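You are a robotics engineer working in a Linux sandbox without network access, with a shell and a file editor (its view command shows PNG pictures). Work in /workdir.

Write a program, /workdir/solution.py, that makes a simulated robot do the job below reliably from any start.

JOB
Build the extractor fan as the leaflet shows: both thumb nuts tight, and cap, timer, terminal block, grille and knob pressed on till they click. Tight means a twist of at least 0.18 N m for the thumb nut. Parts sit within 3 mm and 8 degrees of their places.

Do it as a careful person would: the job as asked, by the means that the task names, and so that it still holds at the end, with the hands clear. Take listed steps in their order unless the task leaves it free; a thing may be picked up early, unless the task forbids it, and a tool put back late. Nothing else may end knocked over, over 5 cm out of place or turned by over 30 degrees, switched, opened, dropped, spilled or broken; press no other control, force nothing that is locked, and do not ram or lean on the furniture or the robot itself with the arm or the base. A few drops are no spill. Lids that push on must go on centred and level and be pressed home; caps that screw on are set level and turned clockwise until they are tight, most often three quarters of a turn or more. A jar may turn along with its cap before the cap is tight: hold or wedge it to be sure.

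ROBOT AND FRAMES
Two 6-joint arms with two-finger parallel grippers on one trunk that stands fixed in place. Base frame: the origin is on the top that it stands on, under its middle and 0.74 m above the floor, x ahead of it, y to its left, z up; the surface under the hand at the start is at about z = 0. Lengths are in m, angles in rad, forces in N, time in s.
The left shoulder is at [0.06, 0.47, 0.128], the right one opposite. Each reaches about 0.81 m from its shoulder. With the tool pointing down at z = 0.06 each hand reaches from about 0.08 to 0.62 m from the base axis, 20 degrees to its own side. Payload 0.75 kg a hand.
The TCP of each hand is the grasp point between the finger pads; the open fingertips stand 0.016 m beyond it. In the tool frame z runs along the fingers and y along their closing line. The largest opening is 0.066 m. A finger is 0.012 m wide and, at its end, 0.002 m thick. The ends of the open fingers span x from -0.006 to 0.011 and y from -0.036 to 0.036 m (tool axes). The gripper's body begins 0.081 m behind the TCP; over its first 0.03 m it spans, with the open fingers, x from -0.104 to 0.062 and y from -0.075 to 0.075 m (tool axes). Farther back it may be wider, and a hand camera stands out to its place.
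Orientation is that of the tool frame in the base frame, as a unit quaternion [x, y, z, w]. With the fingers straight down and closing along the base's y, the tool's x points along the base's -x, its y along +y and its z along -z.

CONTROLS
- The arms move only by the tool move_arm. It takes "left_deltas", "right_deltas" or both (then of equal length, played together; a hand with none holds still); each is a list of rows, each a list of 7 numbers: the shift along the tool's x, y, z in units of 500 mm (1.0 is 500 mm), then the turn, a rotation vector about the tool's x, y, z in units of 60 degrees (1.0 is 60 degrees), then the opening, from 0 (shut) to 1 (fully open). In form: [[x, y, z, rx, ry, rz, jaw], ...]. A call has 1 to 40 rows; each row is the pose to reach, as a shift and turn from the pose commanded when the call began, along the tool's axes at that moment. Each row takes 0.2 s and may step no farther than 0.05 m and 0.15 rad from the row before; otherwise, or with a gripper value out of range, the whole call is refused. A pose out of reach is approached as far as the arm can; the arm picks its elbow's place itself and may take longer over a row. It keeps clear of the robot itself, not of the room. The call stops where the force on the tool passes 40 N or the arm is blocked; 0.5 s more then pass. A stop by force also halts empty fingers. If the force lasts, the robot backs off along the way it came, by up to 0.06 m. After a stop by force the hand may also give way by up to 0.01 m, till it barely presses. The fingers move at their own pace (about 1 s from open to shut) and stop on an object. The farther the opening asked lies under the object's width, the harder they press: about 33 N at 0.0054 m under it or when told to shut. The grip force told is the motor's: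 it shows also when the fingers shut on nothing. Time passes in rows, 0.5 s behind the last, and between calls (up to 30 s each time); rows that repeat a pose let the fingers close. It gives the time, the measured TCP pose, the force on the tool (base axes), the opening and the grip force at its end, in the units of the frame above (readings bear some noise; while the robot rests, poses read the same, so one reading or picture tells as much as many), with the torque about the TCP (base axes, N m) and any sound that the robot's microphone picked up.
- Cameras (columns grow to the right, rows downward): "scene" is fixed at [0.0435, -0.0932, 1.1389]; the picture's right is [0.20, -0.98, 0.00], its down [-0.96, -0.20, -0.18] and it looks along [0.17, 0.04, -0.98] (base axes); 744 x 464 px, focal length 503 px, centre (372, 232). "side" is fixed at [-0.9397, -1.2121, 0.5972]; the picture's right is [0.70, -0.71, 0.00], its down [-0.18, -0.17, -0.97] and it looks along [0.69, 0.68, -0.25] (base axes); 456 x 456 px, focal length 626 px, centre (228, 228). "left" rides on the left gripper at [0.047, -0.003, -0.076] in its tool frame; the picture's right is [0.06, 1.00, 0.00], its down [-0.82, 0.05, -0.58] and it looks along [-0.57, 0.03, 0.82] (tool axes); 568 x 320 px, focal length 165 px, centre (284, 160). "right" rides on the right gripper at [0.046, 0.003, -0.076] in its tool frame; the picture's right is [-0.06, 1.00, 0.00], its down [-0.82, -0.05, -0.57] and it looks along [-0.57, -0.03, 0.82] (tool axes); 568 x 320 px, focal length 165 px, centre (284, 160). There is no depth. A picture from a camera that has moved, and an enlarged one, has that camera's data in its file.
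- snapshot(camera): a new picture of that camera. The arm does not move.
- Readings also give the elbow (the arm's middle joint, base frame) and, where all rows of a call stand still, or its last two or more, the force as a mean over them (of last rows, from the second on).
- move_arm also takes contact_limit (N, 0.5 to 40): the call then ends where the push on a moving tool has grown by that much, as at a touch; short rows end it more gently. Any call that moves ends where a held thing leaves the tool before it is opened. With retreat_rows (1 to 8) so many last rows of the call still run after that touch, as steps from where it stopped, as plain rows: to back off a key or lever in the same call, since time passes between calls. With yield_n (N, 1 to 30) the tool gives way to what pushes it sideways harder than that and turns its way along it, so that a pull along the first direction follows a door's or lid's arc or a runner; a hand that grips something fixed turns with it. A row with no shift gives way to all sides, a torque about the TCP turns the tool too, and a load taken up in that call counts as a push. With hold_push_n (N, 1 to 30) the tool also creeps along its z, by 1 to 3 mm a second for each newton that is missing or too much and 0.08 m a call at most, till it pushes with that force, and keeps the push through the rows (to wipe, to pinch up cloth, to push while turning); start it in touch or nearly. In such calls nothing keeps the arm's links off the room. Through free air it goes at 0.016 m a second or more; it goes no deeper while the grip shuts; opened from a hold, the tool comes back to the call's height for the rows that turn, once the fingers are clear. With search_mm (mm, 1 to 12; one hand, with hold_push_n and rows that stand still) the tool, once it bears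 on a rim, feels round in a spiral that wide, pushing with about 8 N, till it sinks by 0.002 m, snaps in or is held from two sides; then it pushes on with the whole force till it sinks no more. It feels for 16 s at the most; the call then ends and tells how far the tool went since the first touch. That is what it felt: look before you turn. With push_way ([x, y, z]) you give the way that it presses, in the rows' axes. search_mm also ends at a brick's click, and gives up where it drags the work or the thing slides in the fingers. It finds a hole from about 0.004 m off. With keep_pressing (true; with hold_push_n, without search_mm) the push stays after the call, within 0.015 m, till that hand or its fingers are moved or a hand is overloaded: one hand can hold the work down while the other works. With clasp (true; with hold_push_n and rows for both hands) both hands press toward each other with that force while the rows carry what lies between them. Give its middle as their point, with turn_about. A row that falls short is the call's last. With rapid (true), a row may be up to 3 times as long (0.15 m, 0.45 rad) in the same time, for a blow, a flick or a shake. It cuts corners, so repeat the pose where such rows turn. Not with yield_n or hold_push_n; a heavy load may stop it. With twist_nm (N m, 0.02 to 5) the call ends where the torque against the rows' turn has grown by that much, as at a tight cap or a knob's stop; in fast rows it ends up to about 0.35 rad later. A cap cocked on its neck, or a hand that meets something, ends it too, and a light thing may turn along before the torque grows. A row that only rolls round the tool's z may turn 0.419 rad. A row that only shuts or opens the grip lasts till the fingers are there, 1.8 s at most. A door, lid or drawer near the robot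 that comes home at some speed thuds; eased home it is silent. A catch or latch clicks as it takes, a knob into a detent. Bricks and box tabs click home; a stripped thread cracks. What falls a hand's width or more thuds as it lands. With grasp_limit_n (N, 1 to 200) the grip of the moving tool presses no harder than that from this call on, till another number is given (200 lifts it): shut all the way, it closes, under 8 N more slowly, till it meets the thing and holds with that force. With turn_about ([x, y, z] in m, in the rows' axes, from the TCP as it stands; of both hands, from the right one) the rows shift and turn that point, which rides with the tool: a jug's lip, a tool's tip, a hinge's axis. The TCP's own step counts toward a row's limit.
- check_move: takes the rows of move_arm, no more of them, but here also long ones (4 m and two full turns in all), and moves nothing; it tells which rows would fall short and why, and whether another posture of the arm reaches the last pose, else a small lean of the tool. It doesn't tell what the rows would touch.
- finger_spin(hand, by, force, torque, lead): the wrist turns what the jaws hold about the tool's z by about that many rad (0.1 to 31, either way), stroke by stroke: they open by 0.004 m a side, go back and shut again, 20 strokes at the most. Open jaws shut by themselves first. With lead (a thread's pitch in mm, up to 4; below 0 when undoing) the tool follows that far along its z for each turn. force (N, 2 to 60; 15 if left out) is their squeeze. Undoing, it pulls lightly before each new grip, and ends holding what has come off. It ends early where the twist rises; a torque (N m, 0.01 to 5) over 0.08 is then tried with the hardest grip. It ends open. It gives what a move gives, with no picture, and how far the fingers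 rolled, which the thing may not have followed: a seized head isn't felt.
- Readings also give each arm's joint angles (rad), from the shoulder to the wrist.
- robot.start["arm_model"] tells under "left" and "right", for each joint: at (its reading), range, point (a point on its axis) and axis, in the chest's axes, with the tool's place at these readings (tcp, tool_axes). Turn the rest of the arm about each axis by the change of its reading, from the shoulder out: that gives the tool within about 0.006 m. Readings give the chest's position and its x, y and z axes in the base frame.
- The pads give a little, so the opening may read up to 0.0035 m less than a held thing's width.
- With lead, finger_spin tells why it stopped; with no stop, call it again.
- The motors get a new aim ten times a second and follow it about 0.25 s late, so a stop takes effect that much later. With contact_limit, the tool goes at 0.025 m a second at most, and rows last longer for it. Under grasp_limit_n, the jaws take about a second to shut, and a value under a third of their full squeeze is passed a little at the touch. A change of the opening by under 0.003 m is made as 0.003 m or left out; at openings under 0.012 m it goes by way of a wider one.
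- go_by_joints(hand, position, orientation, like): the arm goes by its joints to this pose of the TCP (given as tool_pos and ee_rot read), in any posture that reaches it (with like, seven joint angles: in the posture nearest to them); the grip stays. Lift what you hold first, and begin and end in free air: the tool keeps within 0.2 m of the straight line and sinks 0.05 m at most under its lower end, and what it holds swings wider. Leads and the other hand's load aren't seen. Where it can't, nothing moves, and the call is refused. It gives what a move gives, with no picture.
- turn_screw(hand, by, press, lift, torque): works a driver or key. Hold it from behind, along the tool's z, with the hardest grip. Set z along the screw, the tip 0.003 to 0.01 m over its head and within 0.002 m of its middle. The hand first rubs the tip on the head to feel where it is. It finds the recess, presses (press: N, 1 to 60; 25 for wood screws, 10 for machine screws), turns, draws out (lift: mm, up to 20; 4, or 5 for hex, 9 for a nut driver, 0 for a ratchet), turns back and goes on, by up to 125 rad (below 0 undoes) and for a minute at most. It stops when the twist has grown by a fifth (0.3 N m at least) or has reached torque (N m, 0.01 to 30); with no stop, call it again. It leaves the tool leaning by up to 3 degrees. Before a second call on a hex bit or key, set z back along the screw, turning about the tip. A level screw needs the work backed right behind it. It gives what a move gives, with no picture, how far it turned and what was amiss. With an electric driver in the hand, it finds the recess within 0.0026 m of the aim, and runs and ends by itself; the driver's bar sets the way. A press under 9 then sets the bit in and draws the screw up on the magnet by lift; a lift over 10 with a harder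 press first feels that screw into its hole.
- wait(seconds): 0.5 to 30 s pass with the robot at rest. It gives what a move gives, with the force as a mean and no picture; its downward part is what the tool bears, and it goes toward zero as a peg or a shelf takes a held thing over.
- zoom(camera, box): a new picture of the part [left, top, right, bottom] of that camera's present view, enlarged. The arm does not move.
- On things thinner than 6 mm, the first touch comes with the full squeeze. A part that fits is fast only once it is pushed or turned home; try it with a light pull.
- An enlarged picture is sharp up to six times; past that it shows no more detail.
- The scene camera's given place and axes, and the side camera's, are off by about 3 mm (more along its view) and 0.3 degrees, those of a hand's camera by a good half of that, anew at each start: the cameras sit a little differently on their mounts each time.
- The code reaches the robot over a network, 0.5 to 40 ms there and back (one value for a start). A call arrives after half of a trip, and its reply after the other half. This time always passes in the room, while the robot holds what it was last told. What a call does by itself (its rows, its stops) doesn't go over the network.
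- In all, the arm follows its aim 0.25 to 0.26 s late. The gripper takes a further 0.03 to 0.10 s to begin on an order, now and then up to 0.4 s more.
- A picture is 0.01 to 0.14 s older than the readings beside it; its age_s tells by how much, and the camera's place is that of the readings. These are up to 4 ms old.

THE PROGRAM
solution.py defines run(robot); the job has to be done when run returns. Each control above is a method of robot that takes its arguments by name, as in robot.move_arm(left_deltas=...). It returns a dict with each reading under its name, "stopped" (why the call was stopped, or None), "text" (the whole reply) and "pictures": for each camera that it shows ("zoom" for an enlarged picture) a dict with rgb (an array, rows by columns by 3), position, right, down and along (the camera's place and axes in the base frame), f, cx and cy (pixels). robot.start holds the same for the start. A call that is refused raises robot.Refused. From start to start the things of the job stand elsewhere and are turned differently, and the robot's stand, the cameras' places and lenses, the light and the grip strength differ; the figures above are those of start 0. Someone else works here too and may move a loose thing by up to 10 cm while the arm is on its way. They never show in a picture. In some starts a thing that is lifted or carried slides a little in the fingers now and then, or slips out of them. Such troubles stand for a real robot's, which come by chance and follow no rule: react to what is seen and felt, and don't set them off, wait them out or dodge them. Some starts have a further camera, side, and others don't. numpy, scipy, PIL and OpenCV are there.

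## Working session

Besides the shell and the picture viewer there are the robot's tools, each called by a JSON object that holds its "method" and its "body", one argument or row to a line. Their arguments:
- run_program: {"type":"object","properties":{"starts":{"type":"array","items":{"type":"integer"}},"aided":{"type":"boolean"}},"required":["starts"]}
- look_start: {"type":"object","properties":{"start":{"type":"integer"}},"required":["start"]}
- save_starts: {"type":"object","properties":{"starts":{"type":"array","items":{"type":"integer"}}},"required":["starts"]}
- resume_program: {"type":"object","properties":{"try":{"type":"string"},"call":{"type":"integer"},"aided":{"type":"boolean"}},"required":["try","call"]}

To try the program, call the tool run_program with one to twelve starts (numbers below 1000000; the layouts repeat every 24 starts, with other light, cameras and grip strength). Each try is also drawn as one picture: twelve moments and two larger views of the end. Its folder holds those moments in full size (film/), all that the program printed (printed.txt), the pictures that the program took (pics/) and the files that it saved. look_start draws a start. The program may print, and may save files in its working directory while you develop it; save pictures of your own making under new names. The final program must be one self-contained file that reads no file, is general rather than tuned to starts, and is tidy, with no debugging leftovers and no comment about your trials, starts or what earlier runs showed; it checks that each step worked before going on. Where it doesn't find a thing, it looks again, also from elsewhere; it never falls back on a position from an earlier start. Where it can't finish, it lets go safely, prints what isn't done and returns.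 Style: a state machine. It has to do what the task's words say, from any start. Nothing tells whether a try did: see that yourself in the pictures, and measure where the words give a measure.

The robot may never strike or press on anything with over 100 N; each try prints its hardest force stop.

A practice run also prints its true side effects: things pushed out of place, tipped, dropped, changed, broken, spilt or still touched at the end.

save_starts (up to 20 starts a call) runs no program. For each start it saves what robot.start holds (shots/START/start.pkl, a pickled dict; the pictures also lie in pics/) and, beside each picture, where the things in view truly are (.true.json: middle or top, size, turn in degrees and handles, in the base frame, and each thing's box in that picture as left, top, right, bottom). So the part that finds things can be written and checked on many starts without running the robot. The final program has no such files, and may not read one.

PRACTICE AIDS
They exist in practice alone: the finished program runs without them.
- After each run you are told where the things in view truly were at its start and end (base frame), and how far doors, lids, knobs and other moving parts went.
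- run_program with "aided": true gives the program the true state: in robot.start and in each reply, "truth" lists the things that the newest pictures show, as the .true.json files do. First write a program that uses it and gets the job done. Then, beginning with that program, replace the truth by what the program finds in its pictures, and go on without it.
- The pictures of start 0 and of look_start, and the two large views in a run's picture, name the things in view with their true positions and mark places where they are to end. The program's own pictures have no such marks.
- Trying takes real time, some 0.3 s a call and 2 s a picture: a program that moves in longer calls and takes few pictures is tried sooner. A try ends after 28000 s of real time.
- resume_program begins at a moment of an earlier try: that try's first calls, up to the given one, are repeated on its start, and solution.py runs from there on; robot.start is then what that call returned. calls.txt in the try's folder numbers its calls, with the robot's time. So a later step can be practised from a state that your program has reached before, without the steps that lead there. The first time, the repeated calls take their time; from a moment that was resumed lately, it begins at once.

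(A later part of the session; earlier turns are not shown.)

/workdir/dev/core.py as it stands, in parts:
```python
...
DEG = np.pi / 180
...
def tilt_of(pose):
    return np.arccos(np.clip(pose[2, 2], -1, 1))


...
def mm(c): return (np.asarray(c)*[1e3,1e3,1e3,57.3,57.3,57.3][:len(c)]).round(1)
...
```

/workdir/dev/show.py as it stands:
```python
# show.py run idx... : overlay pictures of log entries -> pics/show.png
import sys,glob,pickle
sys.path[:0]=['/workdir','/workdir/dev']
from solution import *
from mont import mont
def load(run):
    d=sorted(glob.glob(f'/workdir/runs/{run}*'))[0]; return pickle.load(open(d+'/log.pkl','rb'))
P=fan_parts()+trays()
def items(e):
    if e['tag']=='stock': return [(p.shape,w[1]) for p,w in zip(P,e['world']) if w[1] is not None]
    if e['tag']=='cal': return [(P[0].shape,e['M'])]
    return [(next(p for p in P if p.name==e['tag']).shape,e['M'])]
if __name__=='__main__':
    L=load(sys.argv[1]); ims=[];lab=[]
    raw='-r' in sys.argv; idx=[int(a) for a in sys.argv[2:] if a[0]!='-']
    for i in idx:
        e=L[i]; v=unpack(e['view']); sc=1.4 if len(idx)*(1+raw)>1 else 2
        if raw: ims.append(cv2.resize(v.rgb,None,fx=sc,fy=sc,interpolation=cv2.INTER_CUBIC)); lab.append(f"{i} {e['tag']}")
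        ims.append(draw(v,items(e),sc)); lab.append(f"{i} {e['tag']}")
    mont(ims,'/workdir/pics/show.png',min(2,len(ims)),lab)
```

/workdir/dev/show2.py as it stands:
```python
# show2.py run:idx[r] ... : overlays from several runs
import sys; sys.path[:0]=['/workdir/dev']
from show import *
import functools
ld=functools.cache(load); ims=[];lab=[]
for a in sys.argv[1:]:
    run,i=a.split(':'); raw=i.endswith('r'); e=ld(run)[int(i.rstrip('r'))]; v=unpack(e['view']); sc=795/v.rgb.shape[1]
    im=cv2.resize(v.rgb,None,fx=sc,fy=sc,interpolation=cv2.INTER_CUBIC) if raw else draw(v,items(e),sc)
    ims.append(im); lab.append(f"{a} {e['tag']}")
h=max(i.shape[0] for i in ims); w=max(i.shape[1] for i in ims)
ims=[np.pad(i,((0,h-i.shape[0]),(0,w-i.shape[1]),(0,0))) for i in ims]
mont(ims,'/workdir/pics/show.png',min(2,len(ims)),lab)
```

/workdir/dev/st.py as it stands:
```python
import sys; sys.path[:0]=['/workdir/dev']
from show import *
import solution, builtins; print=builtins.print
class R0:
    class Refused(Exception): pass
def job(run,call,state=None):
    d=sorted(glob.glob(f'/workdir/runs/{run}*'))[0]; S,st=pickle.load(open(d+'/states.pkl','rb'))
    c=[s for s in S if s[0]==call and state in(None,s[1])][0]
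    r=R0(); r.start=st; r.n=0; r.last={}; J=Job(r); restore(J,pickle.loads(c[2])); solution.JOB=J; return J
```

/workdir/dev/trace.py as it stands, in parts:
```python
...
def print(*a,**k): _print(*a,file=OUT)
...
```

{"method": "run_program", "body": {
  "starts": [327,2014,2000,2001,2002,2003,2004,2005,2006,2007,2008,2009],
  "aided": true
}}

```text
start 327: the program ran to its end; ended at 1620 s after 1033 calls; force stops 0; side effects: none; picture: runs/055_start327/film.png
truly, at the start (base frame, m): fan back plate middle [0.412, 0.098, 0.04], turned -86.0 degrees; fan motor middle [0.42, 0.28, 0.03], turned -90.0 degrees; impeller middle [0.403, 0.413, 0.014], turned -90.0 degrees; capacitor middle [0.265, 0.27, 0.023], turned -90.0 degrees; fan hood middle [0.4, -0.175, 0.047], turned -90.0 degrees; filter pad middle [0.258, -0.24, 0.013], turned -90.0 degrees; spinner cap middle [0.365, 0.33, 0.011], turned -90.0 degrees; timer module middle [0.34, 0.27, 0.02], turned -90.0 degrees; terminal block middle [0.179, 0.278, 0.008], turned 136.0 degrees; thumb nut middle [0.166, -0.21, 0.008], turned 49.0 degrees; thumb nut middle [0.165, -0.076, 0.008], turned -7.0 degrees; round grille middle [0.287, 0.387, 0.022], turned -45.0 degrees; timer knob middle [0.307, 0.491, 0.007], turned 58.0 degrees; purple face cloth middle [0.347, -0.433, 0.018], its own corners [[0.353, -0.424, 0.003], [0.462, -0.379, 0.003], [0.301, -0.505, 0.003], [0.203, -0.389, 0.004]], 34% lying open; bathroom cleaner spray middle [0.437, -0.722, 0.25], turned -8.0 degrees; sanitiser spray middle [0.308, -0.731, 0.25], turned -5.0 degrees
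truly, at the end (base frame, m): fan back plate middle [0.281, 0.108, 0.04], turned 180.0 degrees; fan motor middle [0.305, 0.109, 0.031], turned -125.0 degrees; impeller middle [0.304, 0.108, 0.039], turned -171.0 degrees; capacitor middle [0.215, 0.111, 0.024], turned -115.0 degrees; fan hood middle [0.28, 0.108, 0.047], turned 180.0 degrees; filter pad middle [0.304, 0.107, 0.075], turned -49.0 degrees; spinner cap middle [0.305, 0.109, 0.055], turned -117.0 degrees; timer module middle [0.215, 0.066, 0.021], turned 180.0 degrees; terminal block middle [0.215, 0.142, 0.019], turned 180.0 degrees; thumb nut middle [0.363, 0.046, 0.074], turned -42.0 degrees; thumb nut middle [0.199, 0.171, 0.074], turned -137.0 degrees; round grille middle [0.304, 0.108, 0.085], turned -80.0 degrees; timer knob middle [0.228, 0.072, 0.089], turned 84.0 degrees; purple face cloth middle [0.347, -0.433, 0.018], its own corners [[0.353, -0.424, 0.003], [0.462, -0.379, 0.003], [0.301, -0.505, 0.003], [0.203, -0.389, 0.004]], 34% lying open; green parts tray middle [0.345, 0.355, 0.006], turned -90.0 degrees; bathroom cleaner spray middle [0.437, -0.722, 0.25], turned -8.0 degrees
impeller: the impeller is not where it was
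terminal block: it does not go in
 left: []

start 2014: the program ran to its end; ended at 1505 s after 932 calls; force stops 0; side effects: none; picture: runs/055_start2014/film.png
truly, at the start (base frame, m): fan back plate middle [0.305, 0.074, 0.04], turned 171.0 degrees; fan motor middle [0.42, 0.28, 0.03], turned -90.0 degrees; impeller middle [0.403, 0.413, 0.014], turned -90.0 degrees; capacitor middle [0.184, 0.305, 0.019], turned 96.0 degrees; fan hood middle [0.405, -0.169, 0.047], turned -85.0 degrees; filter pad middle [0.269, -0.246, 0.013], turned -85.0 degrees; spinner cap middle [0.405, 0.34, 0.011], turned -125.0 degrees; timer module middle [0.361, 0.279, 0.017], turned -31.0 degrees; terminal block middle [0.238, 0.283, 0.012], turned -170.0 degrees; thumb nut middle [0.29, -0.159, 0.012], turned 41.0 degrees; thumb nut middle [0.15, -0.079, 0.008], turned -102.0 degrees; round grille middle [0.265, 0.43, 0.022], turned -59.0 degrees; timer knob middle [0.315, 0.335, 0.011], turned -90.0 degrees; purple face cloth middle [0.347, -0.433, 0.018], its own corners [[0.353, -0.424, 0.003], [0.462, -0.379, 0.003], [0.301, -0.505, 0.003], [0.203, -0.389, 0.004]], 34% lying open; bathroom cleaner spray middle [0.437, -0.722, 0.25], turned -8.0 degrees; sanitiser spray middle [0.308, -0.731, 0.25], turned -5.0 degrees
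truly, at the end (base frame, m): fan back plate middle [0.273, 0.1, 0.04], turned -180.0 degrees; fan motor middle [0.297, 0.101, 0.031], turned -117.0 degrees; impeller middle [0.297, 0.101, 0.039], turned -132.0 degrees; capacitor middle [0.207, 0.103, 0.024], turned 81.0 degrees; fan hood middle [0.272, 0.1, 0.047], turned -180.0 degrees; filter pad middle [0.297, 0.099, 0.075], turned -55.0 degrees; spinner cap middle [0.297, 0.101, 0.055], turned -174.0 degrees; timer module middle [0.207, 0.057, 0.021], turned -180.0 degrees; terminal block middle [0.207, 0.133, 0.019], turned -180.0 degrees; thumb nut middle [0.355, 0.039, 0.074], turned -16.0 degrees; thumb nut middle [0.191, 0.162, 0.074], turned -93.0 degrees; round grille middle [0.296, 0.1, 0.085], turned -104.0 degrees; timer knob middle [0.22, 0.064, 0.089], turned -121.0 degrees; purple face cloth middle [0.347, -0.433, 0.018], its own corners [[0.353, -0.424, 0.003], [0.462, -0.379, 0.003], [0.301, -0.505, 0.003], [0.203, -0.389, 0.004]], 34% lying open; green parts tray middle [0.34, 0.36, 0.006], turned -87.0 degrees; bathroom cleaner spray middle [0.437, -0.722, 0.25], turned -8.0 degrees
 left: []

start 2000: the program ran to its end; ended at 1552 s after 959 calls; force stops 0; side effects: none; picture: runs/055_start2000/film.png
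truly, at the start (base frame, m): fan back plate middle [0.384, 0.124, 0.04], turned 0.0 degrees; fan motor middle [0.425, 0.335, 0.03], turned -89.0 degrees; impeller middle [0.406, 0.467, 0.014], turned -89.0 degrees; capacitor middle [0.18, 0.315, 0.019], turned -164.0 degrees; fan hood middle [0.409, -0.132, 0.047], turned -90.0 degrees; filter pad middle [0.267, -0.197, 0.013], turned -90.0 degrees; spinner cap middle [0.369, 0.384, 0.011], turned -89.0 degrees; timer module middle [0.345, 0.323, 0.02], turned -89.0 degrees; terminal block middle [0.244, 0.378, 0.012], turned 24.0 degrees; thumb nut middle [0.184, -0.084, 0.008], turned -37.0 degrees; thumb nut middle [0.253, -0.061, 0.012], turned -141.0 degrees; round grille middle [0.282, 0.473, 0.022], turned -89.0 degrees; timer knob middle [0.319, 0.388, 0.011], turned -89.0 degrees; bathroom cleaner spray middle [0.437, -0.672, 0.25], turned -8.0 degrees; purple face cloth middle [0.347, -0.383, 0.018], its own corners [[0.353, -0.374, 0.003], [0.462, -0.329, 0.003], [0.301, -0.455, 0.003], [0.203, -0.339, 0.004]], 34% lying open; sanitiser spray middle [0.308, -0.681, 0.25], turned -5.0 degrees
truly, at the end (base frame, m): fan back plate middle [0.271, 0.097, 0.04], turned -179.0 degrees; fan motor middle [0.295, 0.098, 0.031], turned -131.0 degrees; impeller middle [0.295, 0.098, 0.039], turned -148.0 degrees; capacitor middle [0.205, 0.098, 0.024], turned -104.0 degrees; fan hood middle [0.27, 0.097, 0.047], turned -179.0 degrees; filter pad middle [0.295, 0.097, 0.075], turned -50.0 degrees; spinner cap middle [0.295, 0.098, 0.055], turned -129.0 degrees; timer module middle [0.206, 0.053, 0.021], turned -179.0 degrees; terminal block middle [0.205, 0.129, 0.019], turned -179.0 degrees; thumb nut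 middle [0.188, 0.158, 0.074], turned -107.0 degrees; thumb nut middle [0.354, 0.036, 0.074], turned 108.0 degrees; round grille middle [0.294, 0.097, 0.085], turned -151.0 degrees; timer knob middle [0.219, 0.06, 0.089], turned -147.0 degrees; purple face cloth middle [0.347, -0.383, 0.018], its own corners [[0.353, -0.374, 0.003], [0.462, -0.329, 0.003], [0.301, -0.455, 0.003], [0.203, -0.339, 0.004]], 34% lying open; bathroom cleaner spray middle [0.437, -0.672, 0.25], turned -8.0 degrees; sanitiser spray middle [0.308, -0.681, 0.25], turned -5.0 degrees
capacitor: the capacitor is not where it was
 left: []

start 2001: the program ran to its end; ended at 1512 s after 927 calls; force stops 0; side effects: none; picture: runs/055_start2001/film.png
truly, at the start (base frame, m): fan back plate middle [0.383, 0.076, 0.04], turned 10.0 degrees; fan motor middle [0.42, 0.28, 0.03], turned -90.0 degrees; impeller middle [0.403, 0.413, 0.014], turned -90.0 degrees; capacitor middle [0.174, 0.319, 0.019], turned 111.0 degrees; fan hood middle [0.401, -0.186, 0.047], turned -95.0 degrees; filter pad middle [0.254, -0.238, 0.013], turned -95.0 degrees; spinner cap middle [0.435, 0.332, 0.011], turned 126.0 degrees; timer module middle [0.325, 0.322, 0.017], turned -62.0 degrees; terminal block middle [0.279, 0.329, 0.012], turned 56.0 degrees; thumb nut middle [0.269, -0.089, 0.012], turned -95.0 degrees; thumb nut middle [0.191, -0.164, 0.008], turned 121.0 degrees; round grille middle [0.279, 0.421, 0.022], turned -90.0 degrees; timer knob middle [0.195, 0.402, 0.007], turned -105.0 degrees; purple face cloth middle [0.347, -0.433, 0.018], its own corners [[0.353, -0.424, 0.003], [0.462, -0.379, 0.003], [0.301, -0.505, 0.003], [0.203, -0.389, 0.004]], 34% lying open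; bathroom cleaner spray middle [0.437, -0.722, 0.25], turned -8.0 degrees; sanitiser spray middle [0.308, -0.731, 0.25], turned -5.0 degrees
truly, at the end (base frame, m): fan back plate middle [0.266, 0.093, 0.04], turned 179.0 degrees; fan motor middle [0.29, 0.093, 0.031], turned -124.0 degrees; impeller middle [0.29, 0.093, 0.039], turned 179.0 degrees; capacitor middle [0.2, 0.096, 0.024], turned 80.0 degrees; fan hood middle [0.265, 0.092, 0.047], turned 179.0 degrees; filter pad middle [0.29, 0.091, 0.075], turned -53.0 degrees; spinner cap middle [0.29, 0.093, 0.055], turned 81.0 degrees; timer module middle [0.199, 0.051, 0.021], turned 180.0 degrees; terminal block middle [0.201, 0.127, 0.019], turned 179.0 degrees; thumb nut middle [0.185, 0.156, 0.074], turned 167.0 degrees; thumb nut middle [0.347, 0.029, 0.074], turned 47.0 degrees; round grille middle [0.289, 0.092, 0.085], turned -136.0 degrees; timer knob middle [0.213, 0.057, 0.089], turned -164.0 degrees; purple face cloth middle [0.347, -0.433, 0.018], its own corners [[0.353, -0.424, 0.003], [0.462, -0.379, 0.003], [0.301, -0.505, 0.003], [0.203, -0.389, 0.004]], 34% lying open; green parts tray middle [0.345, 0.355, 0.006], turned -90.0 degrees; sanitiser spray middle [0.308, -0.731, 0.25], turned -5.0 degrees
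impeller: the impeller is not where it was
 left: []

start 2002: the program ran to its end; ended at 1424 s after 866 calls; force stops 0; side effects: none; picture: runs/055_start2002/film.png
truly, at the start (base frame, m): fan back plate middle [0.269, 0.092, 0.04], turned -101.0 degrees; fan motor middle [0.421, 0.284, 0.03], turned -95.0 degrees; impeller middle [0.421, 0.434, 0.014], turned 77.0 degrees; capacitor middle [0.172, 0.326, 0.019], turned -65.0 degrees; fan hood middle [0.4, -0.175, 0.047], turned -90.0 degrees; filter pad middle [0.258, -0.24, 0.013], turned -90.0 degrees; spinner cap middle [0.371, 0.339, 0.011], turned -95.0 degrees; timer module middle [0.341, 0.281, 0.02], turned -95.0 degrees; terminal block middle [0.177, 0.367, 0.008], turned 1.0 degrees; thumb nut middle [0.162, -0.066, 0.008], turned -1.0 degrees; thumb nut middle [0.178, -0.213, 0.008], turned 178.0 degrees; round grille middle [0.294, 0.437, 0.022], turned -95.0 degrees; timer knob middle [0.322, 0.348, 0.011], turned -95.0 degrees; purple face cloth middle [0.347, -0.433, 0.018], its own corners [[0.353, -0.424, 0.003], [0.462, -0.379, 0.003], [0.301, -0.505, 0.003], [0.203, -0.389, 0.004]], 34% lying open; bathroom cleaner spray middle [0.437, -0.722, 0.25], turned -8.0 degrees; sanitiser spray middle [0.308, -0.731, 0.25], turned -5.0 degrees
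truly, at the end (base frame, m): fan back plate middle [0.277, 0.096, 0.04], turned -180.0 degrees; fan motor middle [0.3, 0.096, 0.031], turned -129.0 degrees; impeller middle [0.3, 0.096, 0.039], turned 19.0 degrees; capacitor middle [0.21, 0.097, 0.024], turned -80.0 degrees; fan hood middle [0.276, 0.096, 0.047], turned -180.0 degrees; filter pad middle [0.3, 0.096, 0.075], turned -52.0 degrees; spinner cap middle [0.3, 0.096, 0.055], turned -124.0 degrees; timer module middle [0.211, 0.052, 0.021], turned -179.0 degrees; terminal block middle [0.21, 0.128, 0.019], turned -179.0 degrees; thumb nut middle [0.194, 0.157, 0.074], turned -111.0 degrees; thumb nut middle [0.359, 0.034, 0.074], turned 133.0 degrees; round grille middle [0.3, 0.096, 0.085], turned -143.0 degrees; timer knob middle [0.224, 0.059, 0.089], turned -139.0 degrees; purple face cloth middle [0.347, -0.433, 0.018], its own corners [[0.353, -0.424, 0.003], [0.462, -0.379, 0.003], [0.301, -0.505, 0.003], [0.203, -0.389, 0.004]], 34% lying open; green parts tray middle [0.354, 0.365, 0.006], turned -95.0 degrees; bathroom cleaner spray middle [0.437, -0.722, 0.25], turned -8.0 degrees
 left: []

start 2003: the program ran to its end; ended at 1622 s after 1008 calls; force stops 0; side effects: none; picture: runs/055_start2003/film.png
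truly, at the start (base frame, m): fan back plate middle [0.277, 0.097, 0.04], turned 152.0 degrees; fan motor middle [0.432, 0.306, 0.03], turned 129.0 degrees; impeller middle [0.414, 0.419, 0.014], turned -86.0 degrees; capacitor middle [0.172, 0.343, 0.019], turned 73.0 degrees; fan hood middle [0.408, -0.182, 0.047], turned -92.0 degrees; filter pad middle [0.263, -0.242, 0.013], turned -92.0 degrees; spinner cap middle [0.396, 0.249, 0.011], turned -22.0 degrees; timer module middle [0.34, 0.27, 0.02], turned -90.0 degrees; terminal block middle [0.175, 0.292, 0.008], turned -167.0 degrees; thumb nut middle [0.16, -0.098, 0.008], turned -164.0 degrees; thumb nut middle [0.241, -0.14, 0.012], turned 136.0 degrees; round grille middle [0.279, 0.421, 0.022], turned -90.0 degrees; timer knob middle [0.323, 0.328, 0.011], turned 85.0 degrees; purple face cloth middle [0.347, -0.433, 0.018], its own corners [[0.353, -0.424, 0.003], [0.462, -0.379, 0.003], [0.301, -0.505, 0.003], [0.203, -0.389, 0.004]], 34% lying open; bathroom cleaner spray middle [0.437, -0.722, 0.25], turned -8.0 degrees; sanitiser spray middle [0.308, -0.731, 0.25], turned -5.0 degrees
truly, at the end (base frame, m): fan back plate middle [0.269, 0.099, 0.04], turned -179.0 degrees; fan motor middle [0.293, 0.1, 0.031], turned 96.0 degrees; impeller middle [0.293, 0.1, 0.039], turned -148.0 degrees; capacitor middle [0.202, 0.1, 0.024], turned 41.0 degrees; fan hood middle [0.268, 0.098, 0.047], turned -179.0 degrees; filter pad middle [0.292, 0.098, 0.075], turned -50.0 degrees; spinner cap middle [0.293, 0.1, 0.055], turned 14.0 degrees; timer module middle [0.204, 0.054, 0.021], turned -179.0 degrees; terminal block middle [0.202, 0.13, 0.019], turned -179.0 degrees; thumb nut middle [0.185,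 0.159, 0.074], turned 88.0 degrees; thumb nut middle [0.352, 0.039, 0.074], turned 93.0 degrees; round grille middle [0.292, 0.099, 0.085], turned -132.0 degrees; timer knob middle [0.217, 0.061, 0.089], turned 42.0 degrees; purple face cloth middle [0.347, -0.433, 0.018], its own corners [[0.353, -0.424, 0.003], [0.462, -0.379, 0.003], [0.301, -0.505, 0.003], [0.203, -0.389, 0.004]], 34% lying open; green parts tray middle [0.345, 0.355, 0.006], turned -90.0 degrees; bathroom cleaner spray middle [0.437, -0.722, 0.25], turned -8.0 degrees
hood: stopped in row 5 (right hand): the held thing left the tool; the commanded pose is now the measured one
 left: []

start 2004: the program ran to its end; ended at 1501 s after 927 calls; force stops 0; side effects: none; picture: runs/055_start2004/film.png
truly, at the start (base frame, m): fan back plate middle [0.402, 0.086, 0.04], turned -88.0 degrees; fan motor middle [0.416, 0.322, 0.03], turned 89.0 degrees; impeller middle [0.403, 0.428, 0.014], turned -89.0 degrees; capacitor middle [0.282, 0.351, 0.023], turned -87.0 degrees; fan hood middle [0.4, -0.175, 0.047], turned -90.0 degrees; filter pad middle [0.258, -0.24, 0.013], turned -90.0 degrees; spinner cap middle [0.365, 0.33, 0.011], turned -90.0 degrees; timer module middle [0.318, 0.259, 0.017], turned -64.0 degrees; terminal block middle [0.196, 0.357, 0.008], turned 77.0 degrees; thumb nut middle [0.167, -0.093, 0.008], turned -117.0 degrees; thumb nut middle [0.162, -0.206, 0.008], turned 20.0 degrees; round grille middle [0.279, 0.421, 0.022], turned -90.0 degrees; timer knob middle [0.188, 0.491, 0.007], turned 106.0 degrees; purple face cloth middle [0.347, -0.433, 0.018], its own corners [[0.353, -0.424, 0.003], [0.462, -0.379, 0.003], [0.301, -0.505, 0.003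], [0.203, -0.389, 0.004]], 34% lying open; bathroom cleaner spray middle [0.437, -0.722, 0.25], turned -8.0 degrees; green parts tray middle [0.345, 0.355, 0.006], turned -90.0 degrees
truly, at the end (base frame, m): fan back plate middle [0.279, 0.097, 0.04], turned -180.0 degrees; fan motor middle [0.303, 0.097, 0.031], turned 55.0 degrees; impeller middle [0.303, 0.097, 0.039], turned -133.0 degrees; capacitor middle [0.213, 0.099, 0.024], turned -123.0 degrees; fan hood middle [0.279, 0.096, 0.047], turned -180.0 degrees; filter pad middle [0.303, 0.096, 0.075], turned -30.0 degrees; spinner cap middle [0.303, 0.097, 0.055], turned -120.0 degrees; timer module middle [0.214, 0.053, 0.021], turned 0.0 degrees; terminal block middle [0.213, 0.129, 0.019], turned -180.0 degrees; thumb nut middle [0.197, 0.158, 0.074], turned 148.0 degrees; thumb nut middle [0.362, 0.035, 0.074], turned -78.0 degrees; round grille middle [0.303, 0.096, 0.085], turned -133.0 degrees; timer knob middle [0.227, 0.06, 0.089], turned 21.0 degrees; purple face cloth middle [0.347, -0.433, 0.018], its own corners [[0.353, -0.424, 0.003], [0.462, -0.379, 0.003], [0.301, -0.505, 0.003], [0.203, -0.389, 0.004]], 34% lying open; green parts tray middle [0.345, 0.355, 0.006], turned -90.0 degrees; bathroom cleaner spray middle [0.437, -0.722, 0.25], turned -8.0 degrees
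 left: []

start 2005: the program ran to its end; ended at 1698 s after 1051 calls; force stops 0; side effects: none; picture: runs/055_start2005/film.png
truly, at the start (base frame, m): fan back plate middle [0.376, 0.084, 0.04], turned 23.0 degrees; fan motor middle [0.42, 0.28, 0.03], turned -90.0 degrees; impeller middle [0.403, 0.413, 0.014], turned -90.0 degrees; capacitor middle [0.271, 0.321, 0.023], turned -178.0 degrees; fan hood middle [0.4, -0.175, 0.047], turned -90.0 degrees; filter pad middle [0.258, -0.24, 0.013], turned -90.0 degrees; spinner cap middle [0.351, 0.244, 0.011], turned -81.0 degrees; timer module middle [0.43, 0.332, 0.017], turned -10.0 degrees; terminal block middle [0.203, 0.331, 0.008], turned -111.0 degrees; thumb nut middle [0.165, -0.214, 0.008], turned 54.0 degrees; thumb nut middle [0.272, -0.106, 0.012], turned 14.0 degrees; round grille middle [0.279, 0.421, 0.022], turned -90.0 degrees; timer knob middle [0.315, 0.335, 0.011], turned -90.0 degrees; purple face cloth middle [0.347, -0.433, 0.018], its own corners [[0.353, -0.424, 0.003], [0.462, -0.379, 0.003], [0.301, -0.505, 0.003], [0.203, -0.389, 0.004]], 34% lying open; bathroom cleaner spray middle [0.437, -0.722, 0.25], turned -8.0 degrees; green parts tray middle [0.345, 0.355, 0.006], turned -90.0 degrees
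truly, at the end (base frame, m): fan back plate middle [0.277, 0.099, 0.04], turned -179.0 degrees; fan motor middle [0.301, 0.099, 0.031], turned -99.0 degrees; impeller middle [0.301, 0.099, 0.039], turned -134.0 degrees; capacitor middle [0.211, 0.1, 0.024], turned 162.0 degrees; fan hood middle [0.277, 0.098, 0.047], turned -179.0 degrees; filter pad middle [0.301, 0.098, 0.075], turned -31.0 degrees; timer module middle [0.212, 0.055, 0.021], turned 1.0 degrees; terminal block middle [0.211, 0.131, 0.019], turned -179.0 degrees; thumb nut middle [0.194, 0.16, 0.074], turned -68.0 degrees; thumb nut middle [0.36, 0.038, 0.074], turned 18.0 degrees; round grille middle [0.301, 0.098, 0.085], turned -138.0 degrees; timer knob middle [0.225, 0.061, 0.089], turned -136.0 degrees; purple face cloth middle [0.347, -0.433, 0.018], its own corners [[0.353, -0.424, 0.003], [0.462, -0.379, 0.003], [0.301, -0.505, 0.003], [0.203, -0.389, 0.004]], 34% lying open; green parts tray middle [0.345, 0.355, 0.006], turned -90.0 degrees; bathroom cleaner spray middle [0.437, -0.722, 0.25], turned -8.0 degrees; sanitiser spray middle [0.308, -0.731, 0.25], turned -5.0 degrees
truly, parts that move: brown carton back bottom flap turns from 90 (shut) to 0 (open) degrees: 0 at the start, 0 to 0 on the way, 0 at the end
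 left: []

start 2006: the program ran to its end; ended at 1494 s after 930 calls; force stops 0; side effects: none; picture: runs/055_start2006/film.png
truly, at the start (base frame, m): fan back plate middle [0.299, 0.087, 0.04], turned 94.0 degrees; fan motor middle [0.431, 0.288, 0.03], turned -89.0 degrees; impeller middle [0.412, 0.421, 0.014], turned -89.0 degrees; capacitor middle [0.276, 0.277, 0.023], turned -89.0 degrees; fan hood middle [0.408, -0.173, 0.047], turned -89.0 degrees; filter pad middle [0.268, -0.241, 0.013], turned -89.0 degrees; spinner cap middle [0.426, 0.348, 0.011], turned 171.0 degrees; timer module middle [0.351, 0.278, 0.02], turned -89.0 degrees; terminal block middle [0.26, 0.316, 0.012], turned 42.0 degrees; thumb nut middle [0.296, -0.082, 0.012], turned -84.0 degrees; thumb nut middle [0.187, -0.067, 0.008], turned 102.0 degrees; round grille middle [0.288, 0.428, 0.022], turned -89.0 degrees; timer knob middle [0.32, 0.355, 0.011], turned 90.0 degrees; purple face cloth middle [0.347, -0.433, 0.018], its own corners [[0.353, -0.424, 0.003], [0.462, -0.379, 0.003], [0.301, -0.505, 0.003], [0.203, -0.389, 0.004]], 34% lying open; bathroom cleaner spray middle [0.437, -0.722, 0.25], turned -8.0 degrees; sanitiser spray middle [0.308, -0.731, 0.25], turned -5.0 degrees
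truly, at the end (base frame, m): fan back plate middle [0.281, 0.108, 0.04], turned -179.0 degrees; fan motor middle [0.305, 0.108, 0.031], turned -123.0 degrees; impeller middle [0.305, 0.108, 0.039], turned -135.0 degrees; capacitor middle [0.215, 0.109, 0.024], turned -109.0 degrees; fan hood middle [0.28, 0.107, 0.047], turned -179.0 degrees; filter pad middle [0.305, 0.108, 0.075], turned -33.0 degrees; spinner cap middle [0.305, 0.108, 0.055], turned 121.0 degrees; timer module middle [0.216, 0.064, 0.021], turned -179.0 degrees; terminal block middle [0.215, 0.14, 0.019], turned -179.0 degrees; thumb nut middle [0.364, 0.047, 0.074], turned -144.0 degrees; thumb nut middle [0.198, 0.169, 0.074], turned -113.0 degrees; round grille middle [0.304, 0.108, 0.085], turned -137.0 degrees; timer knob middle [0.229, 0.071, 0.089], turned 45.0 degrees; purple face cloth middle [0.347, -0.433, 0.018], its own corners [[0.353, -0.424, 0.003], [0.462, -0.379, 0.003], [0.301, -0.505, 0.003], [0.203, -0.389, 0.004]], 34% lying open; green parts tray middle [0.355, 0.363, 0.006], turned -89.0 degrees; bathroom cleaner spray middle [0.437, -0.722, 0.25], turned -8.0 degrees
 left: []

start 2007: the program ran to its end; ended at 1503 s after 926 calls; force stops 0; side effects: none; picture: runs/055_start2007/film.png
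truly, at the start (base frame, m): fan back plate middle [0.412, 0.098, 0.04], turned -86.0 degrees; fan motor middle [0.42, 0.28, 0.03], turned -90.0 degrees; impeller middle [0.403, 0.413, 0.014], turned -90.0 degrees; capacitor middle [0.265, 0.27, 0.023], turned -90.0 degrees; fan hood middle [0.4, -0.175, 0.047], turned -90.0 degrees; filter pad middle [0.258, -0.24, 0.013], turned -90.0 degrees; spinner cap middle [0.365, 0.33, 0.011], turned -90.0 degrees; timer module middle [0.34, 0.27, 0.02], turned -90.0 degrees; terminal block middle [0.179, 0.278, 0.008], turned 136.0 degrees; thumb nut middle [0.166, -0.21, 0.008], turned 49.0 degrees; thumb nut middle [0.165, -0.076, 0.008], turned -7.0 degrees; round grille middle [0.287, 0.387, 0.022], turned -45.0 degrees; timer knob middle [0.307, 0.491, 0.007], turned 58.0 degrees; purple face cloth middle [0.347, -0.433, 0.018], its own corners [[0.353, -0.424, 0.003], [0.462, -0.379, 0.003], [0.301, -0.505, 0.003], [0.203, -0.389, 0.004]], 34% lying open; bathroom cleaner spray middle [0.437, -0.722, 0.25], turned -8.0 degrees; sanitiser spray middle [0.308, -0.731, 0.25], turned -5.0 degrees
truly, at the end (base frame, m): fan back plate middle [0.279, 0.111, 0.04], turned -178.0 degrees; fan motor middle [0.303, 0.112, 0.031], turned -115.0 degrees; impeller middle [0.303, 0.112, 0.039], turned -137.0 degrees; capacitor middle [0.213, 0.111, 0.024], turned -122.0 degrees; fan hood middle [0.279, 0.11, 0.047], turned -178.0 degrees; filter pad middle [0.303, 0.11, 0.075], turned -53.0 degrees; spinner cap middle [0.303, 0.112, 0.055], turned -123.0 degrees; timer module middle [0.215, 0.066, 0.022], turned -178.0 degrees; terminal block middle [0.212, 0.142, 0.019], turned -178.0 degrees; thumb nut middle [0.363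, 0.051, 0.074], turned -43.0 degrees; thumb nut middle [0.196, 0.17, 0.074], turned -96.0 degrees; round grille middle [0.303, 0.111, 0.085], turned -90.0 degrees; timer knob middle [0.228, 0.073, 0.089], turned 78.0 degrees; purple face cloth middle [0.347, -0.433, 0.018], its own corners [[0.353, -0.424, 0.003], [0.462, -0.379, 0.003], [0.301, -0.505, 0.003], [0.203, -0.389, 0.004]], 34% lying open; green parts tray middle [0.345, 0.355, 0.006], turned -90.0 degrees; bathroom cleaner spray middle [0.437, -0.722, 0.25], turned -8.0 degrees
terminal block: it is not where it was seen
 left: []

start 2008: the program ran to its end; ended at 1595 s after 1011 calls; force stops 0; side effects: none; picture: runs/055_start2008/film.png
truly, at the start (base frame, m): fan back plate middle [0.383, 0.075, 0.04], turned 170.0 degrees; fan motor middle [0.42, 0.28, 0.03], turned -90.0 degrees; impeller middle [0.403, 0.413, 0.014], turned -90.0 degrees; capacitor middle [0.181, 0.283, 0.019], turned 151.0 degrees; fan hood middle [0.4, -0.175, 0.047], turned -90.0 degrees; filter pad middle [0.258, -0.24, 0.013], turned -90.0 degrees; spinner cap middle [0.375, 0.337, 0.011], turned 167.0 degrees; timer module middle [0.331, 0.259, 0.017], turned -60.0 degrees; terminal block middle [0.243, 0.329, 0.012], turned -86.0 degrees; thumb nut middle [0.165, -0.148, 0.008], turned 122.0 degrees; thumb nut middle [0.156, -0.209, 0.008], turned -17.0 degrees; round grille middle [0.279, 0.421, 0.022], turned -90.0 degrees; timer knob middle [0.199, 0.382, 0.007], turned 129.0 degrees; purple face cloth middle [0.347, -0.433, 0.018], its own corners [[0.353, -0.424, 0.003], [0.462, -0.379, 0.003], [0.301, -0.505, 0.003], [0.203, -0.389, 0.004]], 34% lying open; bathroom cleaner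 spray middle [0.437, -0.722, 0.25], turned -8.0 degrees; sanitiser spray middle [0.308, -0.731, 0.25], turned -5.0 degrees
truly, at the end (base frame, m): fan back plate middle [0.274, 0.099, 0.04], turned -180.0 degrees; fan motor middle [0.297, 0.1, 0.031], turned -131.0 degrees; impeller middle [0.297, 0.1, 0.039], turned -139.0 degrees; capacitor middle [0.208, 0.101, 0.024], turned 152.0 degrees; fan hood middle [0.273, 0.099, 0.047], turned -180.0 degrees; filter pad middle [0.297, 0.099, 0.075], turned -37.0 degrees; spinner cap middle [0.297, 0.1, 0.055], turned 125.0 degrees; timer module middle [0.208, 0.056, 0.021], turned -180.0 degrees; terminal block middle [0.208, 0.132, 0.019], turned 180.0 degrees; thumb nut middle [0.191, 0.161, 0.074], turned -13.0 degrees; thumb nut middle [0.356, 0.038, 0.074], turned -89.0 degrees; round grille middle [0.297, 0.099, 0.085], turned -138.0 degrees; timer knob middle [0.221, 0.063, 0.089], turned 83.0 degrees; purple face cloth middle [0.347, -0.433, 0.018], its own corners [[0.353, -0.424, 0.003], [0.462, -0.379, 0.003], [0.301, -0.505, 0.003], [0.203, -0.389, 0.004]], 34% lying open; green parts tray middle [0.345, 0.355, 0.006], turned -90.0 degrees; bathroom cleaner spray middle [0.437, -0.722, 0.25], turned -8.0 degrees
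 left: []

start 2009: the program ran to its end; ended at 735 s after 478 calls; force stops 1, the hardest at 40 N; side effects: fan timer is still touched; picture: runs/055_start2009/film.png
truly, at the start (base frame, m): fan back plate middle [0.34, 0.087, 0.04], turned -95.0 degrees; fan motor middle [0.42, 0.28, 0.03], turned -90.0 degrees; impeller middle [0.403, 0.413, 0.014], turned -90.0 degrees; capacitor middle [0.259, 0.258, 0.023], turned -60.0 degrees; fan hood middle [0.41, -0.166, 0.047], turned -86.0 degrees; filter pad middle [0.273, -0.241, 0.013], turned -86.0 degrees; spinner cap middle [0.394, 0.336, 0.011], turned 175.0 degrees; timer module middle [0.324, 0.263, 0.017], turned -79.0 degrees; terminal block middle [0.195, 0.336, 0.008], turned -97.0 degrees; thumb nut middle [0.277, -0.124, 0.012], turned -163.0 degrees; thumb nut middle [0.176, -0.126, 0.008], turned -84.0 degrees; round grille middle [0.286, 0.412, 0.022], turned 88.0 degrees; timer knob middle [0.315, 0.335, 0.011], turned -90.0 degrees; purple face cloth middle [0.347, -0.433, 0.018], its own corners [[0.353, -0.424, 0.003], [0.462, -0.379, 0.003], [0.301, -0.505, 0.003], [0.203, -0.389, 0.004]], 34% lying open; bathroom cleaner spray middle [0.437, -0.722, 0.25], turned -8.0 degrees; sanitiser spray middle [0.308, -0.731, 0.25], turned -5.0 degrees
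truly, at the end (base frame, m): fan back plate middle [0.276, 0.095, 0.04], turned 179.0 degrees; fan motor middle [0.3, 0.095, 0.031], turned -117.0 degrees; impeller middle [0.299, 0.095, 0.039], turned -137.0 degrees; capacitor middle [0.21, 0.063, 0.021], turned 114.0 degrees; fan hood middle [0.41, -0.166, 0.047], turned -86.0 degrees; filter pad middle [0.273, -0.241, 0.013], turned -86.0 degrees; spinner cap middle [0.3, 0.095, 0.055], turned 144.0 degrees; timer module middle [0.36, 0.516, 0.186], turned -91.0 degrees; terminal block middle [0.211, 0.13, 0.019], turned 178.0 degrees; thumb nut middle [0.277, -0.124, 0.012], turned -163.0 degrees; thumb nut middle [0.176, -0.126, 0.008], turned -84.0 degrees; round grille middle [0.286, 0.412, 0.022], turned 88.0 degrees; timer knob middle [0.315, 0.335, 0.011], turned -90.0 degrees; purple face cloth middle [0.347, -0.433, 0.018], its own corners [[0.353, -0.424, 0.003], [0.462, -0.379, 0.003], [0.301, -0.505, 0.003], [0.203, -0.389, 0.004]], 34% lying open; green parts tray middle [0.345, 0.355, 0.006], turned -90.0 degrees; bathroom cleaner spray middle [0.437, -0.722, 0.25], turned -8.0 degrees
timer: a pose is out of reach
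timer: a pose is out of reach
timer: a pose is out of reach
timer: a pose is out of reach
timer: a pose is out of reach
timer: a pose is out of reach
timer: a pose is out of reach
timer: a pose is out of reach
timer: a pose is out of reach
timer: a pose is out of reach
timer: a pose is out of reach
timer: a pose is out of reach
timer: a pose is out of reach
timer: a pose is out of reach
timer: a pose is out of reach
timer: a pose is out of reach
timer: a pose is out of reach
timer: a pose is out of reach
timer: a pose is out of reach
timer: a pose is out of reach
timer: a pose is out of reach
Not done: timer, hood, thumb nut, thumb nut, filter pad, knob, grille
 left: ['timer', 'hood', 'thumb nut', 'thumb nut', 'filter pad', 'knob', 'grille']
```

```bash
cd /workdir && awk '/survey capacitor/{f=1} f' runs/055_start2009/trace.txt | head -170 | cut -c1-220
```

```text
[257] survey capacitor t=418
    stock 77 []
[260] inspect capacitor t=424
    rec 78 capacitor 1 [('0.99', 'c0.97', [0.0, -0.0, 1.0])] [-2.5  0.4  1.6]
[262] plan capacitor t=428
[262] pick capacitor t=428
    see 79 capacitor 0.89 [ 0.2 -0.2 -0.9 -0.1 -0.   0. ]
    settle 1.0 0.8 [ 0.8 -0.   0.7 -0.1 -0.1 -0.2]
    settle 0.2 1.1 2.3 0.7 [ 0.6 -0.4 -0.6  0.3  0.1 -0.2]
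    grip 0.0203 27.6
    load 80 capacitor 0.78 (0.96) [-1.  -0.   1.3 -0.   0.4  0.1]
[274] mount capacitor t=441
    load 81 capacitor 0.78 (0.91) [-0.3  0.2 -0.6 -0.2  0.2  0.1]
    see 82 back plate 0.81 [-0.2 -0.1  0.5  0.   0.  -0.1]
    see 83 back plate 0.80 [-0.   0.4 -0.2  0.   0.   0. ]
    load 84 capacitor 0.95 (0.95) [ 0.7  0.1  0.2  0.1  0.  -0. ]
    settle 1.2 1.0 1.0 1.2 0.5 [-0.5 -0.1 -1.7 -0.3  0.   0. ]
    push 4.3 2 [ 0.8  0.4 -5.  -0.   0.  -0. ] [0.2 0.1 6. ] [1.2, -1.7, 4.1]
    push 6.0 2 [-0.5  1.2 -7.6  0.1  0.1 -0. ] [-0.4  1.4 -1.6] [-0.3, 2.2, 2.6]
[290] check capacitor t=460
    see 85 back plate 0.80 [-0.5  0.6  0.1  0.   0.  -0.3]
    see 86 capacitor 0.80 [ 1.8 -4.7  2.4 -6.7 -2.9  0.3]
[292] plan capacitor t=460
[292] pick capacitor t=460
    see 87 capacitor 0.74 [-0.2  0.2 -0.4  0.   0.  -0.6]
    settle 0.8 0.9 [-0.  -0.9  1.  -0.2 -0.  -0.1]
    settle 0.4 0.5 [-0.3 -0.4  0.6 -0.1 -0.4  0.2]
    grip 0.0206 28.2
    load 88 capacitor 0.94 (0.95) [-1.5 -0.3  3.  -0.   0.2 -0.1]
[302] mount capacitor t=473
    load 89 capacitor 0.94 (0.94) [ -0.2   0.3  -1.2  -0.  -12.3  -0. ]
    see 90 back plate 0.75 [-0.6  0.3  0.1  0.   0.  -0.3]
    see 91 back plate 0.76 [ 0.2  0.3 -0.3  0.   0.   0.1]
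    load 92 capacitor 0.96 (0.96) [-0.4  0.1  1.6  0.   0.  -0. ]
    settle 0.9 1.0 1.1 0.8 [ 0.8 -0.1 -0.8 -0.1 -0.   0.4]
    push 5.2 2 [ 0.7  0.2 -4.5 -0.2 -0.1 -0. ] [ 1.6 -0.1  7.3] [0.6, -1.6, 3.2]
    push 7.3 2 [-0.2 -1.2 -1.1 -0.2 -0.1 -0. ] [ 1.4 -1.4  6.2] [-0.1, -1.3, 19.1]
    see 93 back plate 0.75 [ 0.1  0.  -0.1  0.   0.   0. ]
    load 94 capacitor 0.96 (0.96) [ 0.1 -0.  -0.3  0.   0.  -0. ]
    settle 1.2 0.8 0.3 [-0.2 -0.  -0.5  0.   0.1 -0.3]
    push 5.5 2 [-0.3 -0.5 -5.  -0.4  0.   0. ] [-0.6 -0.8  7.1] [-0.9, 4.5, 6.1]
    push 7.1 2 [ 0.7 -1.2 -0.7 -0.3 -0.2 -0. ] [ 0.2 -2.1  6.4] [2.1, -2.1, 19.8]
    see 95 back plate 0.75 [-0.1 -0.  -0.   0.   0.   0. ]
    load 96 capacitor 0.97 (0.97) [-0.2 -0.2  0.2  0.   0.  -0. ]
    settle 0.9 0.5 0.4 [-0.2  0.4 -2.1 -0.  -0.  -0.4]
    push 3.9 2 [ 0.1 -0.2 -3.4 -0.3 -0.2 -0. ] [0.1 0.8 7.2] [1.1, -2.7, 5.1]
    push 7.2 2 [ 0.3 -1.3 -0.8 -0.2 -0.1 -0.1] [ 0.4 -0.6  6.3] [-0.7, 0.6, 18.3]
    see 97 back plate 0.76 [ 0.1  0.1  0.1  0.   0.  -0. ]
    load 98 capacitor 0.96 (0.97) [-0.4  0.1  0.3 -0.   0.   0. ]
    settle 0.2 0.7 0.2 [ 0.1 -0.2 -0.6 -0.  -0.   0. ]
    push 5.4 2 [-0.2  0.5 -5.6  0.  -0.   0.1] [-0.1  0.3  6.5] [0.8, -0.9, 8.4]
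    push 6.5 2 [ 0.7 -2.4 -1.2 -0.6 -0.3 -0. ] [ 0.7 -2.5  5.2] [1.7, -3.9, 18.3]
[344] check capacitor t=517
    see 99 back plate 0.78 [-0.1 -0.1  0.   0.   0.   0.1]
    see 100 capacitor 0.22 0.70 [-1.8  3.7 -2.8 -1.1 -0.3  0. ]
capacitor: in place
[346] survey timer t=517
    stock 101 []
[349] inspect timer t=524
    rec 102 timer 1 [('0.95', 'c0.86', [-1.0, -0.0, -0.0]), ('0.82', 'c0.85', [0.0, 1.0, 0.0]), ('0.72', 'c0.86', [0.0, -0.0, 1.0])] [-1.   0.9  0.5]
    rec 103 timer 2 [('0.94', 'c0.48', [-1.0, -0.0, -0.0]), ('0.61', 'c0.41', [-0.0, -0.0, 1.0]), ('0.43', 'c0.48', [-0.0, 1.0, 0.0])] [-1.   0.8  0.3]
[353] find_top timer t=532
    see 104 timer 0.91 [-0.2  0.2  0.2  0.1 -0.3 -0.2]
[356] plan timer t=540
[356] pick timer t=540
    see 105 timer 0.72 [ 0.2 -0.4  1.  -0.  -0.  -0.1]
    settle 0.9 1.5 [ 0.7 -1.4  0.2 -0.1  0.2  0. ]
    settle 0.9 0.4 [ 0.2  0.3  0.4  0.2 -0.3 -0.2]
    grip 0.0388 27.7
    load 106 timer 0.79 (0.83) [-0.6 -0.1  1.5 -0.1 -0.   0. ]
[366] relay timer t=558
    load 107 timer 0.96 (0.96) [-0.6  0.4 -0.5  0.  -0.   0. ]
    load 108 timer 0.97 (0.97) [-0.1 -0.1 -0.1 -0.1 -0.1 -0.1]
    settle 0.8 0.5 [ 0.   0.5 -0.1  0.   0.1  0. ]
    push 1.9 1.5 [-0.1  0.2 -1.3  0.  -0.  -0. ]  [-3.4, 4.8, 5.8]
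[378] inspect timer t=576
    rec 109 timer 1 [('0.94', 'c0.90', [-0.0, 0.0, 1.0]), ('0.80', 'c0.89', [-0.0, 1.0, 0.0]), ('0.64', 'c0.89', [-1.0, -0.0, 0.0])] [ 0.5 -0.6 -0.3]
    rec 110 timer 2 [('0.94', 'c0.55', [-0.0, 0.0, 1.0]), ('0.67', 'c0.55', [0.0, 1.0, -0.0]), ('0.54', 'c0.53', [-1.0, -0.0, 0.0])] [ 0.5 -0.7  0.2]
[383] find_top timer t=588
    see 111 timer 0.91 [ 0.1 -0.5 -0.5  0.   0.1 -0.3]
[384] plan timer t=588
[384] pick timer t=588
    see 112 timer 0.95 [-0.1  0.5  0.4 -0.1 -0.1  0.4]
    settle 1.6 1.0 [-0.1  0.9 -1.3  0.2  0.2  0.1]
    settle 1.8 1.6 1.2 [-0.8  0.8 -1.1  0.3 -0.2 -0.1]
    grip 0.0248 28.1
    load 113 timer 0.96 (0.96) [-0.   0.3  0.3  0.  -0.3  0.1]
[395] mount timer t=604
    load 114 timer 0.95 (0.95) [ 0.3  0.3 -0.1 -0.   0.   0.1]
    see 115 back plate 0.73 [ 0.6 -0.1 -0.1  0.  -0.  -0.1]
    see 116 back plate 0.78 [-0.1 -0.2 -0.1  0.  -0.1  0. ]
    load 117 timer 0.94 (0.94) [-0.   0.  -0.   0.   0.1  0. ]
    ! 406 ['stopped in row 7 (left hand): the force on the tool passed its limit at 40 N (the readings are from after the stop); the commanded pose is now the measured one']
timer: stopped in row 7 (left hand): the force on the tool passed its limit at 40 N (the readings are from after the stop); the commanded pose is now the measured one
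[406] recover timer t=620
    regain [ 2.7 14.1 11.5 -3.7 -3.5  3.8]
    load 118 timer 0.62 (0.96) [-1.9  0.1 -2.2  0.  20.9  0.5]
timer: a pose is out of reach
[412] recover timer t=630
    load 119 timer 0.77 (0.94) [-0.3 -0.1  0.4 -0.2 -0.1 -0.1]
timer: a pose is out of reach
[416] recover timer t=637
    load 120 timer 0.70 (0.94) [-0.2 -0.1 -0.3 -0.1 -0.  -0. ]
timer: a pose is out of reach
[420] recover timer t=643
timer: a pose is out of reach
[421] recover timer t=645
timer: a pose is out of reach
[422] recover timer t=646
timer: a pose is out of reach
[423] recover timer t=648
timer: a pose is out of reach
[424] recover timer t=649
timer: a pose is out of reach
[425] recover timer t=651
timer: a pose is out of reach
[426] recover timer t=652
timer: a pose is out of reach
[427] recover timer t=654
timer: a pose is out of reach
[428] recover timer t=655
timer: a pose is out of reach
[429] recover timer t=657
timer: a pose is out of reach
[430] recover timer t=658
timer: a pose is out of reach
[431] recover timer t=660
timer: a pose is out of reach
[432] recover timer t=661
timer: a pose is out of reach
[433] recover timer t=663
timer: a pose is out of reach
[434] recover timer t=664
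timer: a pose is out of reach
[435] recover timer t=666
timer: a pose is out of reach
[436] recover timer t=667
timer: a pose is out of reach
[437] recover timer t=669
timer: a pose is out of reach
[438] recover timer t=671
timer: a pose is out of reach
[439] recover timer t=672
timer: a pose is out of reach
[440] recover timer t=674
timer: a pose is out of reach
[441] recover timer t=675
timer: a pose is out of reach
[442] recover timer t=677
timer: a pose is out of reach
[443] recover timer t=678
timer: a pose is out of reach
[444] recover timer t=680
timer: a pose is out of reach
[445] recover timer t=681
timer: a pose is out of reach
[446] recover timer t=683
timer: a pose is out of reach
[447] recover timer t=684
timer: a pose is out of reach
[448] recover timer t=686
timer: a pose is out of reach
[449] recover timer t=687
timer: a pose is out of reach
[450] recover timer t=689
timer: a pose is out of reach
[451] recover timer t=690
timer: a pose is out of reach
[452] recover timer t=692
timer: a pose is out of reach
```

View /workdir/runs/055_start2009/film.png

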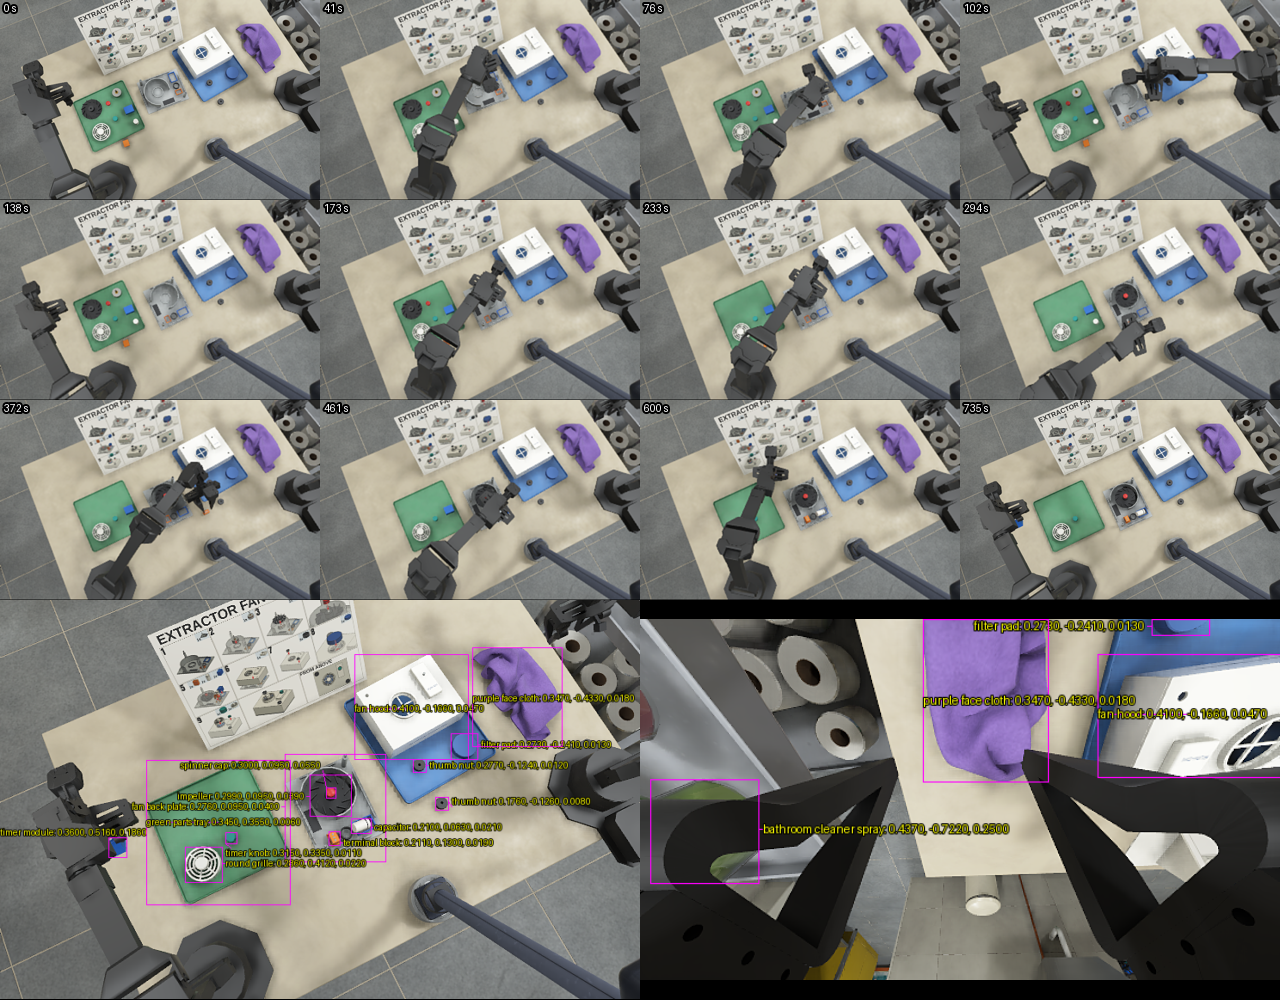

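```bash
cd /workdir && python dev/show2.py 055_start2009:86 055_start2009:87 055_start2009:89 055_start2009:98 055_start2009:100 055_start2009:100r 055_start2009:101r 055_start2009:116r; python - <<'P'
import sys; sys.path[:0]=['/workdir/dev']
from st import *
L=load('055_start2009')
for i in (84,86,87,88,89,92,94,98,100):
    e=L[i]; pl=e['world'][0][1]; l=inv(pl)@e['M']; print(i,mm(l[:3,3]-[.066,-.002,.006]),'tilt',round(tilt_of(l)/DEG,1),l[:3,2].round(2), 'tool tilt' if 'load' in e else '', round(180-tilt_of(e['load'])/DEG,1) if 'load' in e else '')
P
```

```text
84 [ 1.4 -2.1 23.8] tilt 0.6 [-0.    0.01  1.  ] tool tilt 0.4
86 [-1.5  3.3  0.8] tilt 7.5 [ 0.05 -0.12  0.99]  
87 [-1.3  3.1  0.4] tilt 7.5 [ 0.05 -0.12  0.99]  
88 [-1.   3.1 24.8] tilt 7.1 [ 0.05 -0.11  0.99] tool tilt 0.3
89 [ -2.2   5.4 103.7] tilt 12.4 [ 0.05 -0.21  0.98] tool tilt 7.3
92 [-0.7 -1.4 23.8] tilt 0.1 [-0.  0.  1.] tool tilt 19.8
94 [-1.1 -0.1 25.5] tilt 0.1 [0. 0. 1.] tool tilt 19.8
98 [-0.  -0.6 25. ] tilt 0.2 [-0.  0.  1.] tool tilt 19.8
100 [ 1.1 -1.2  2.4] tilt 1.9 [ 0.01 -0.03  1.  ]  
```

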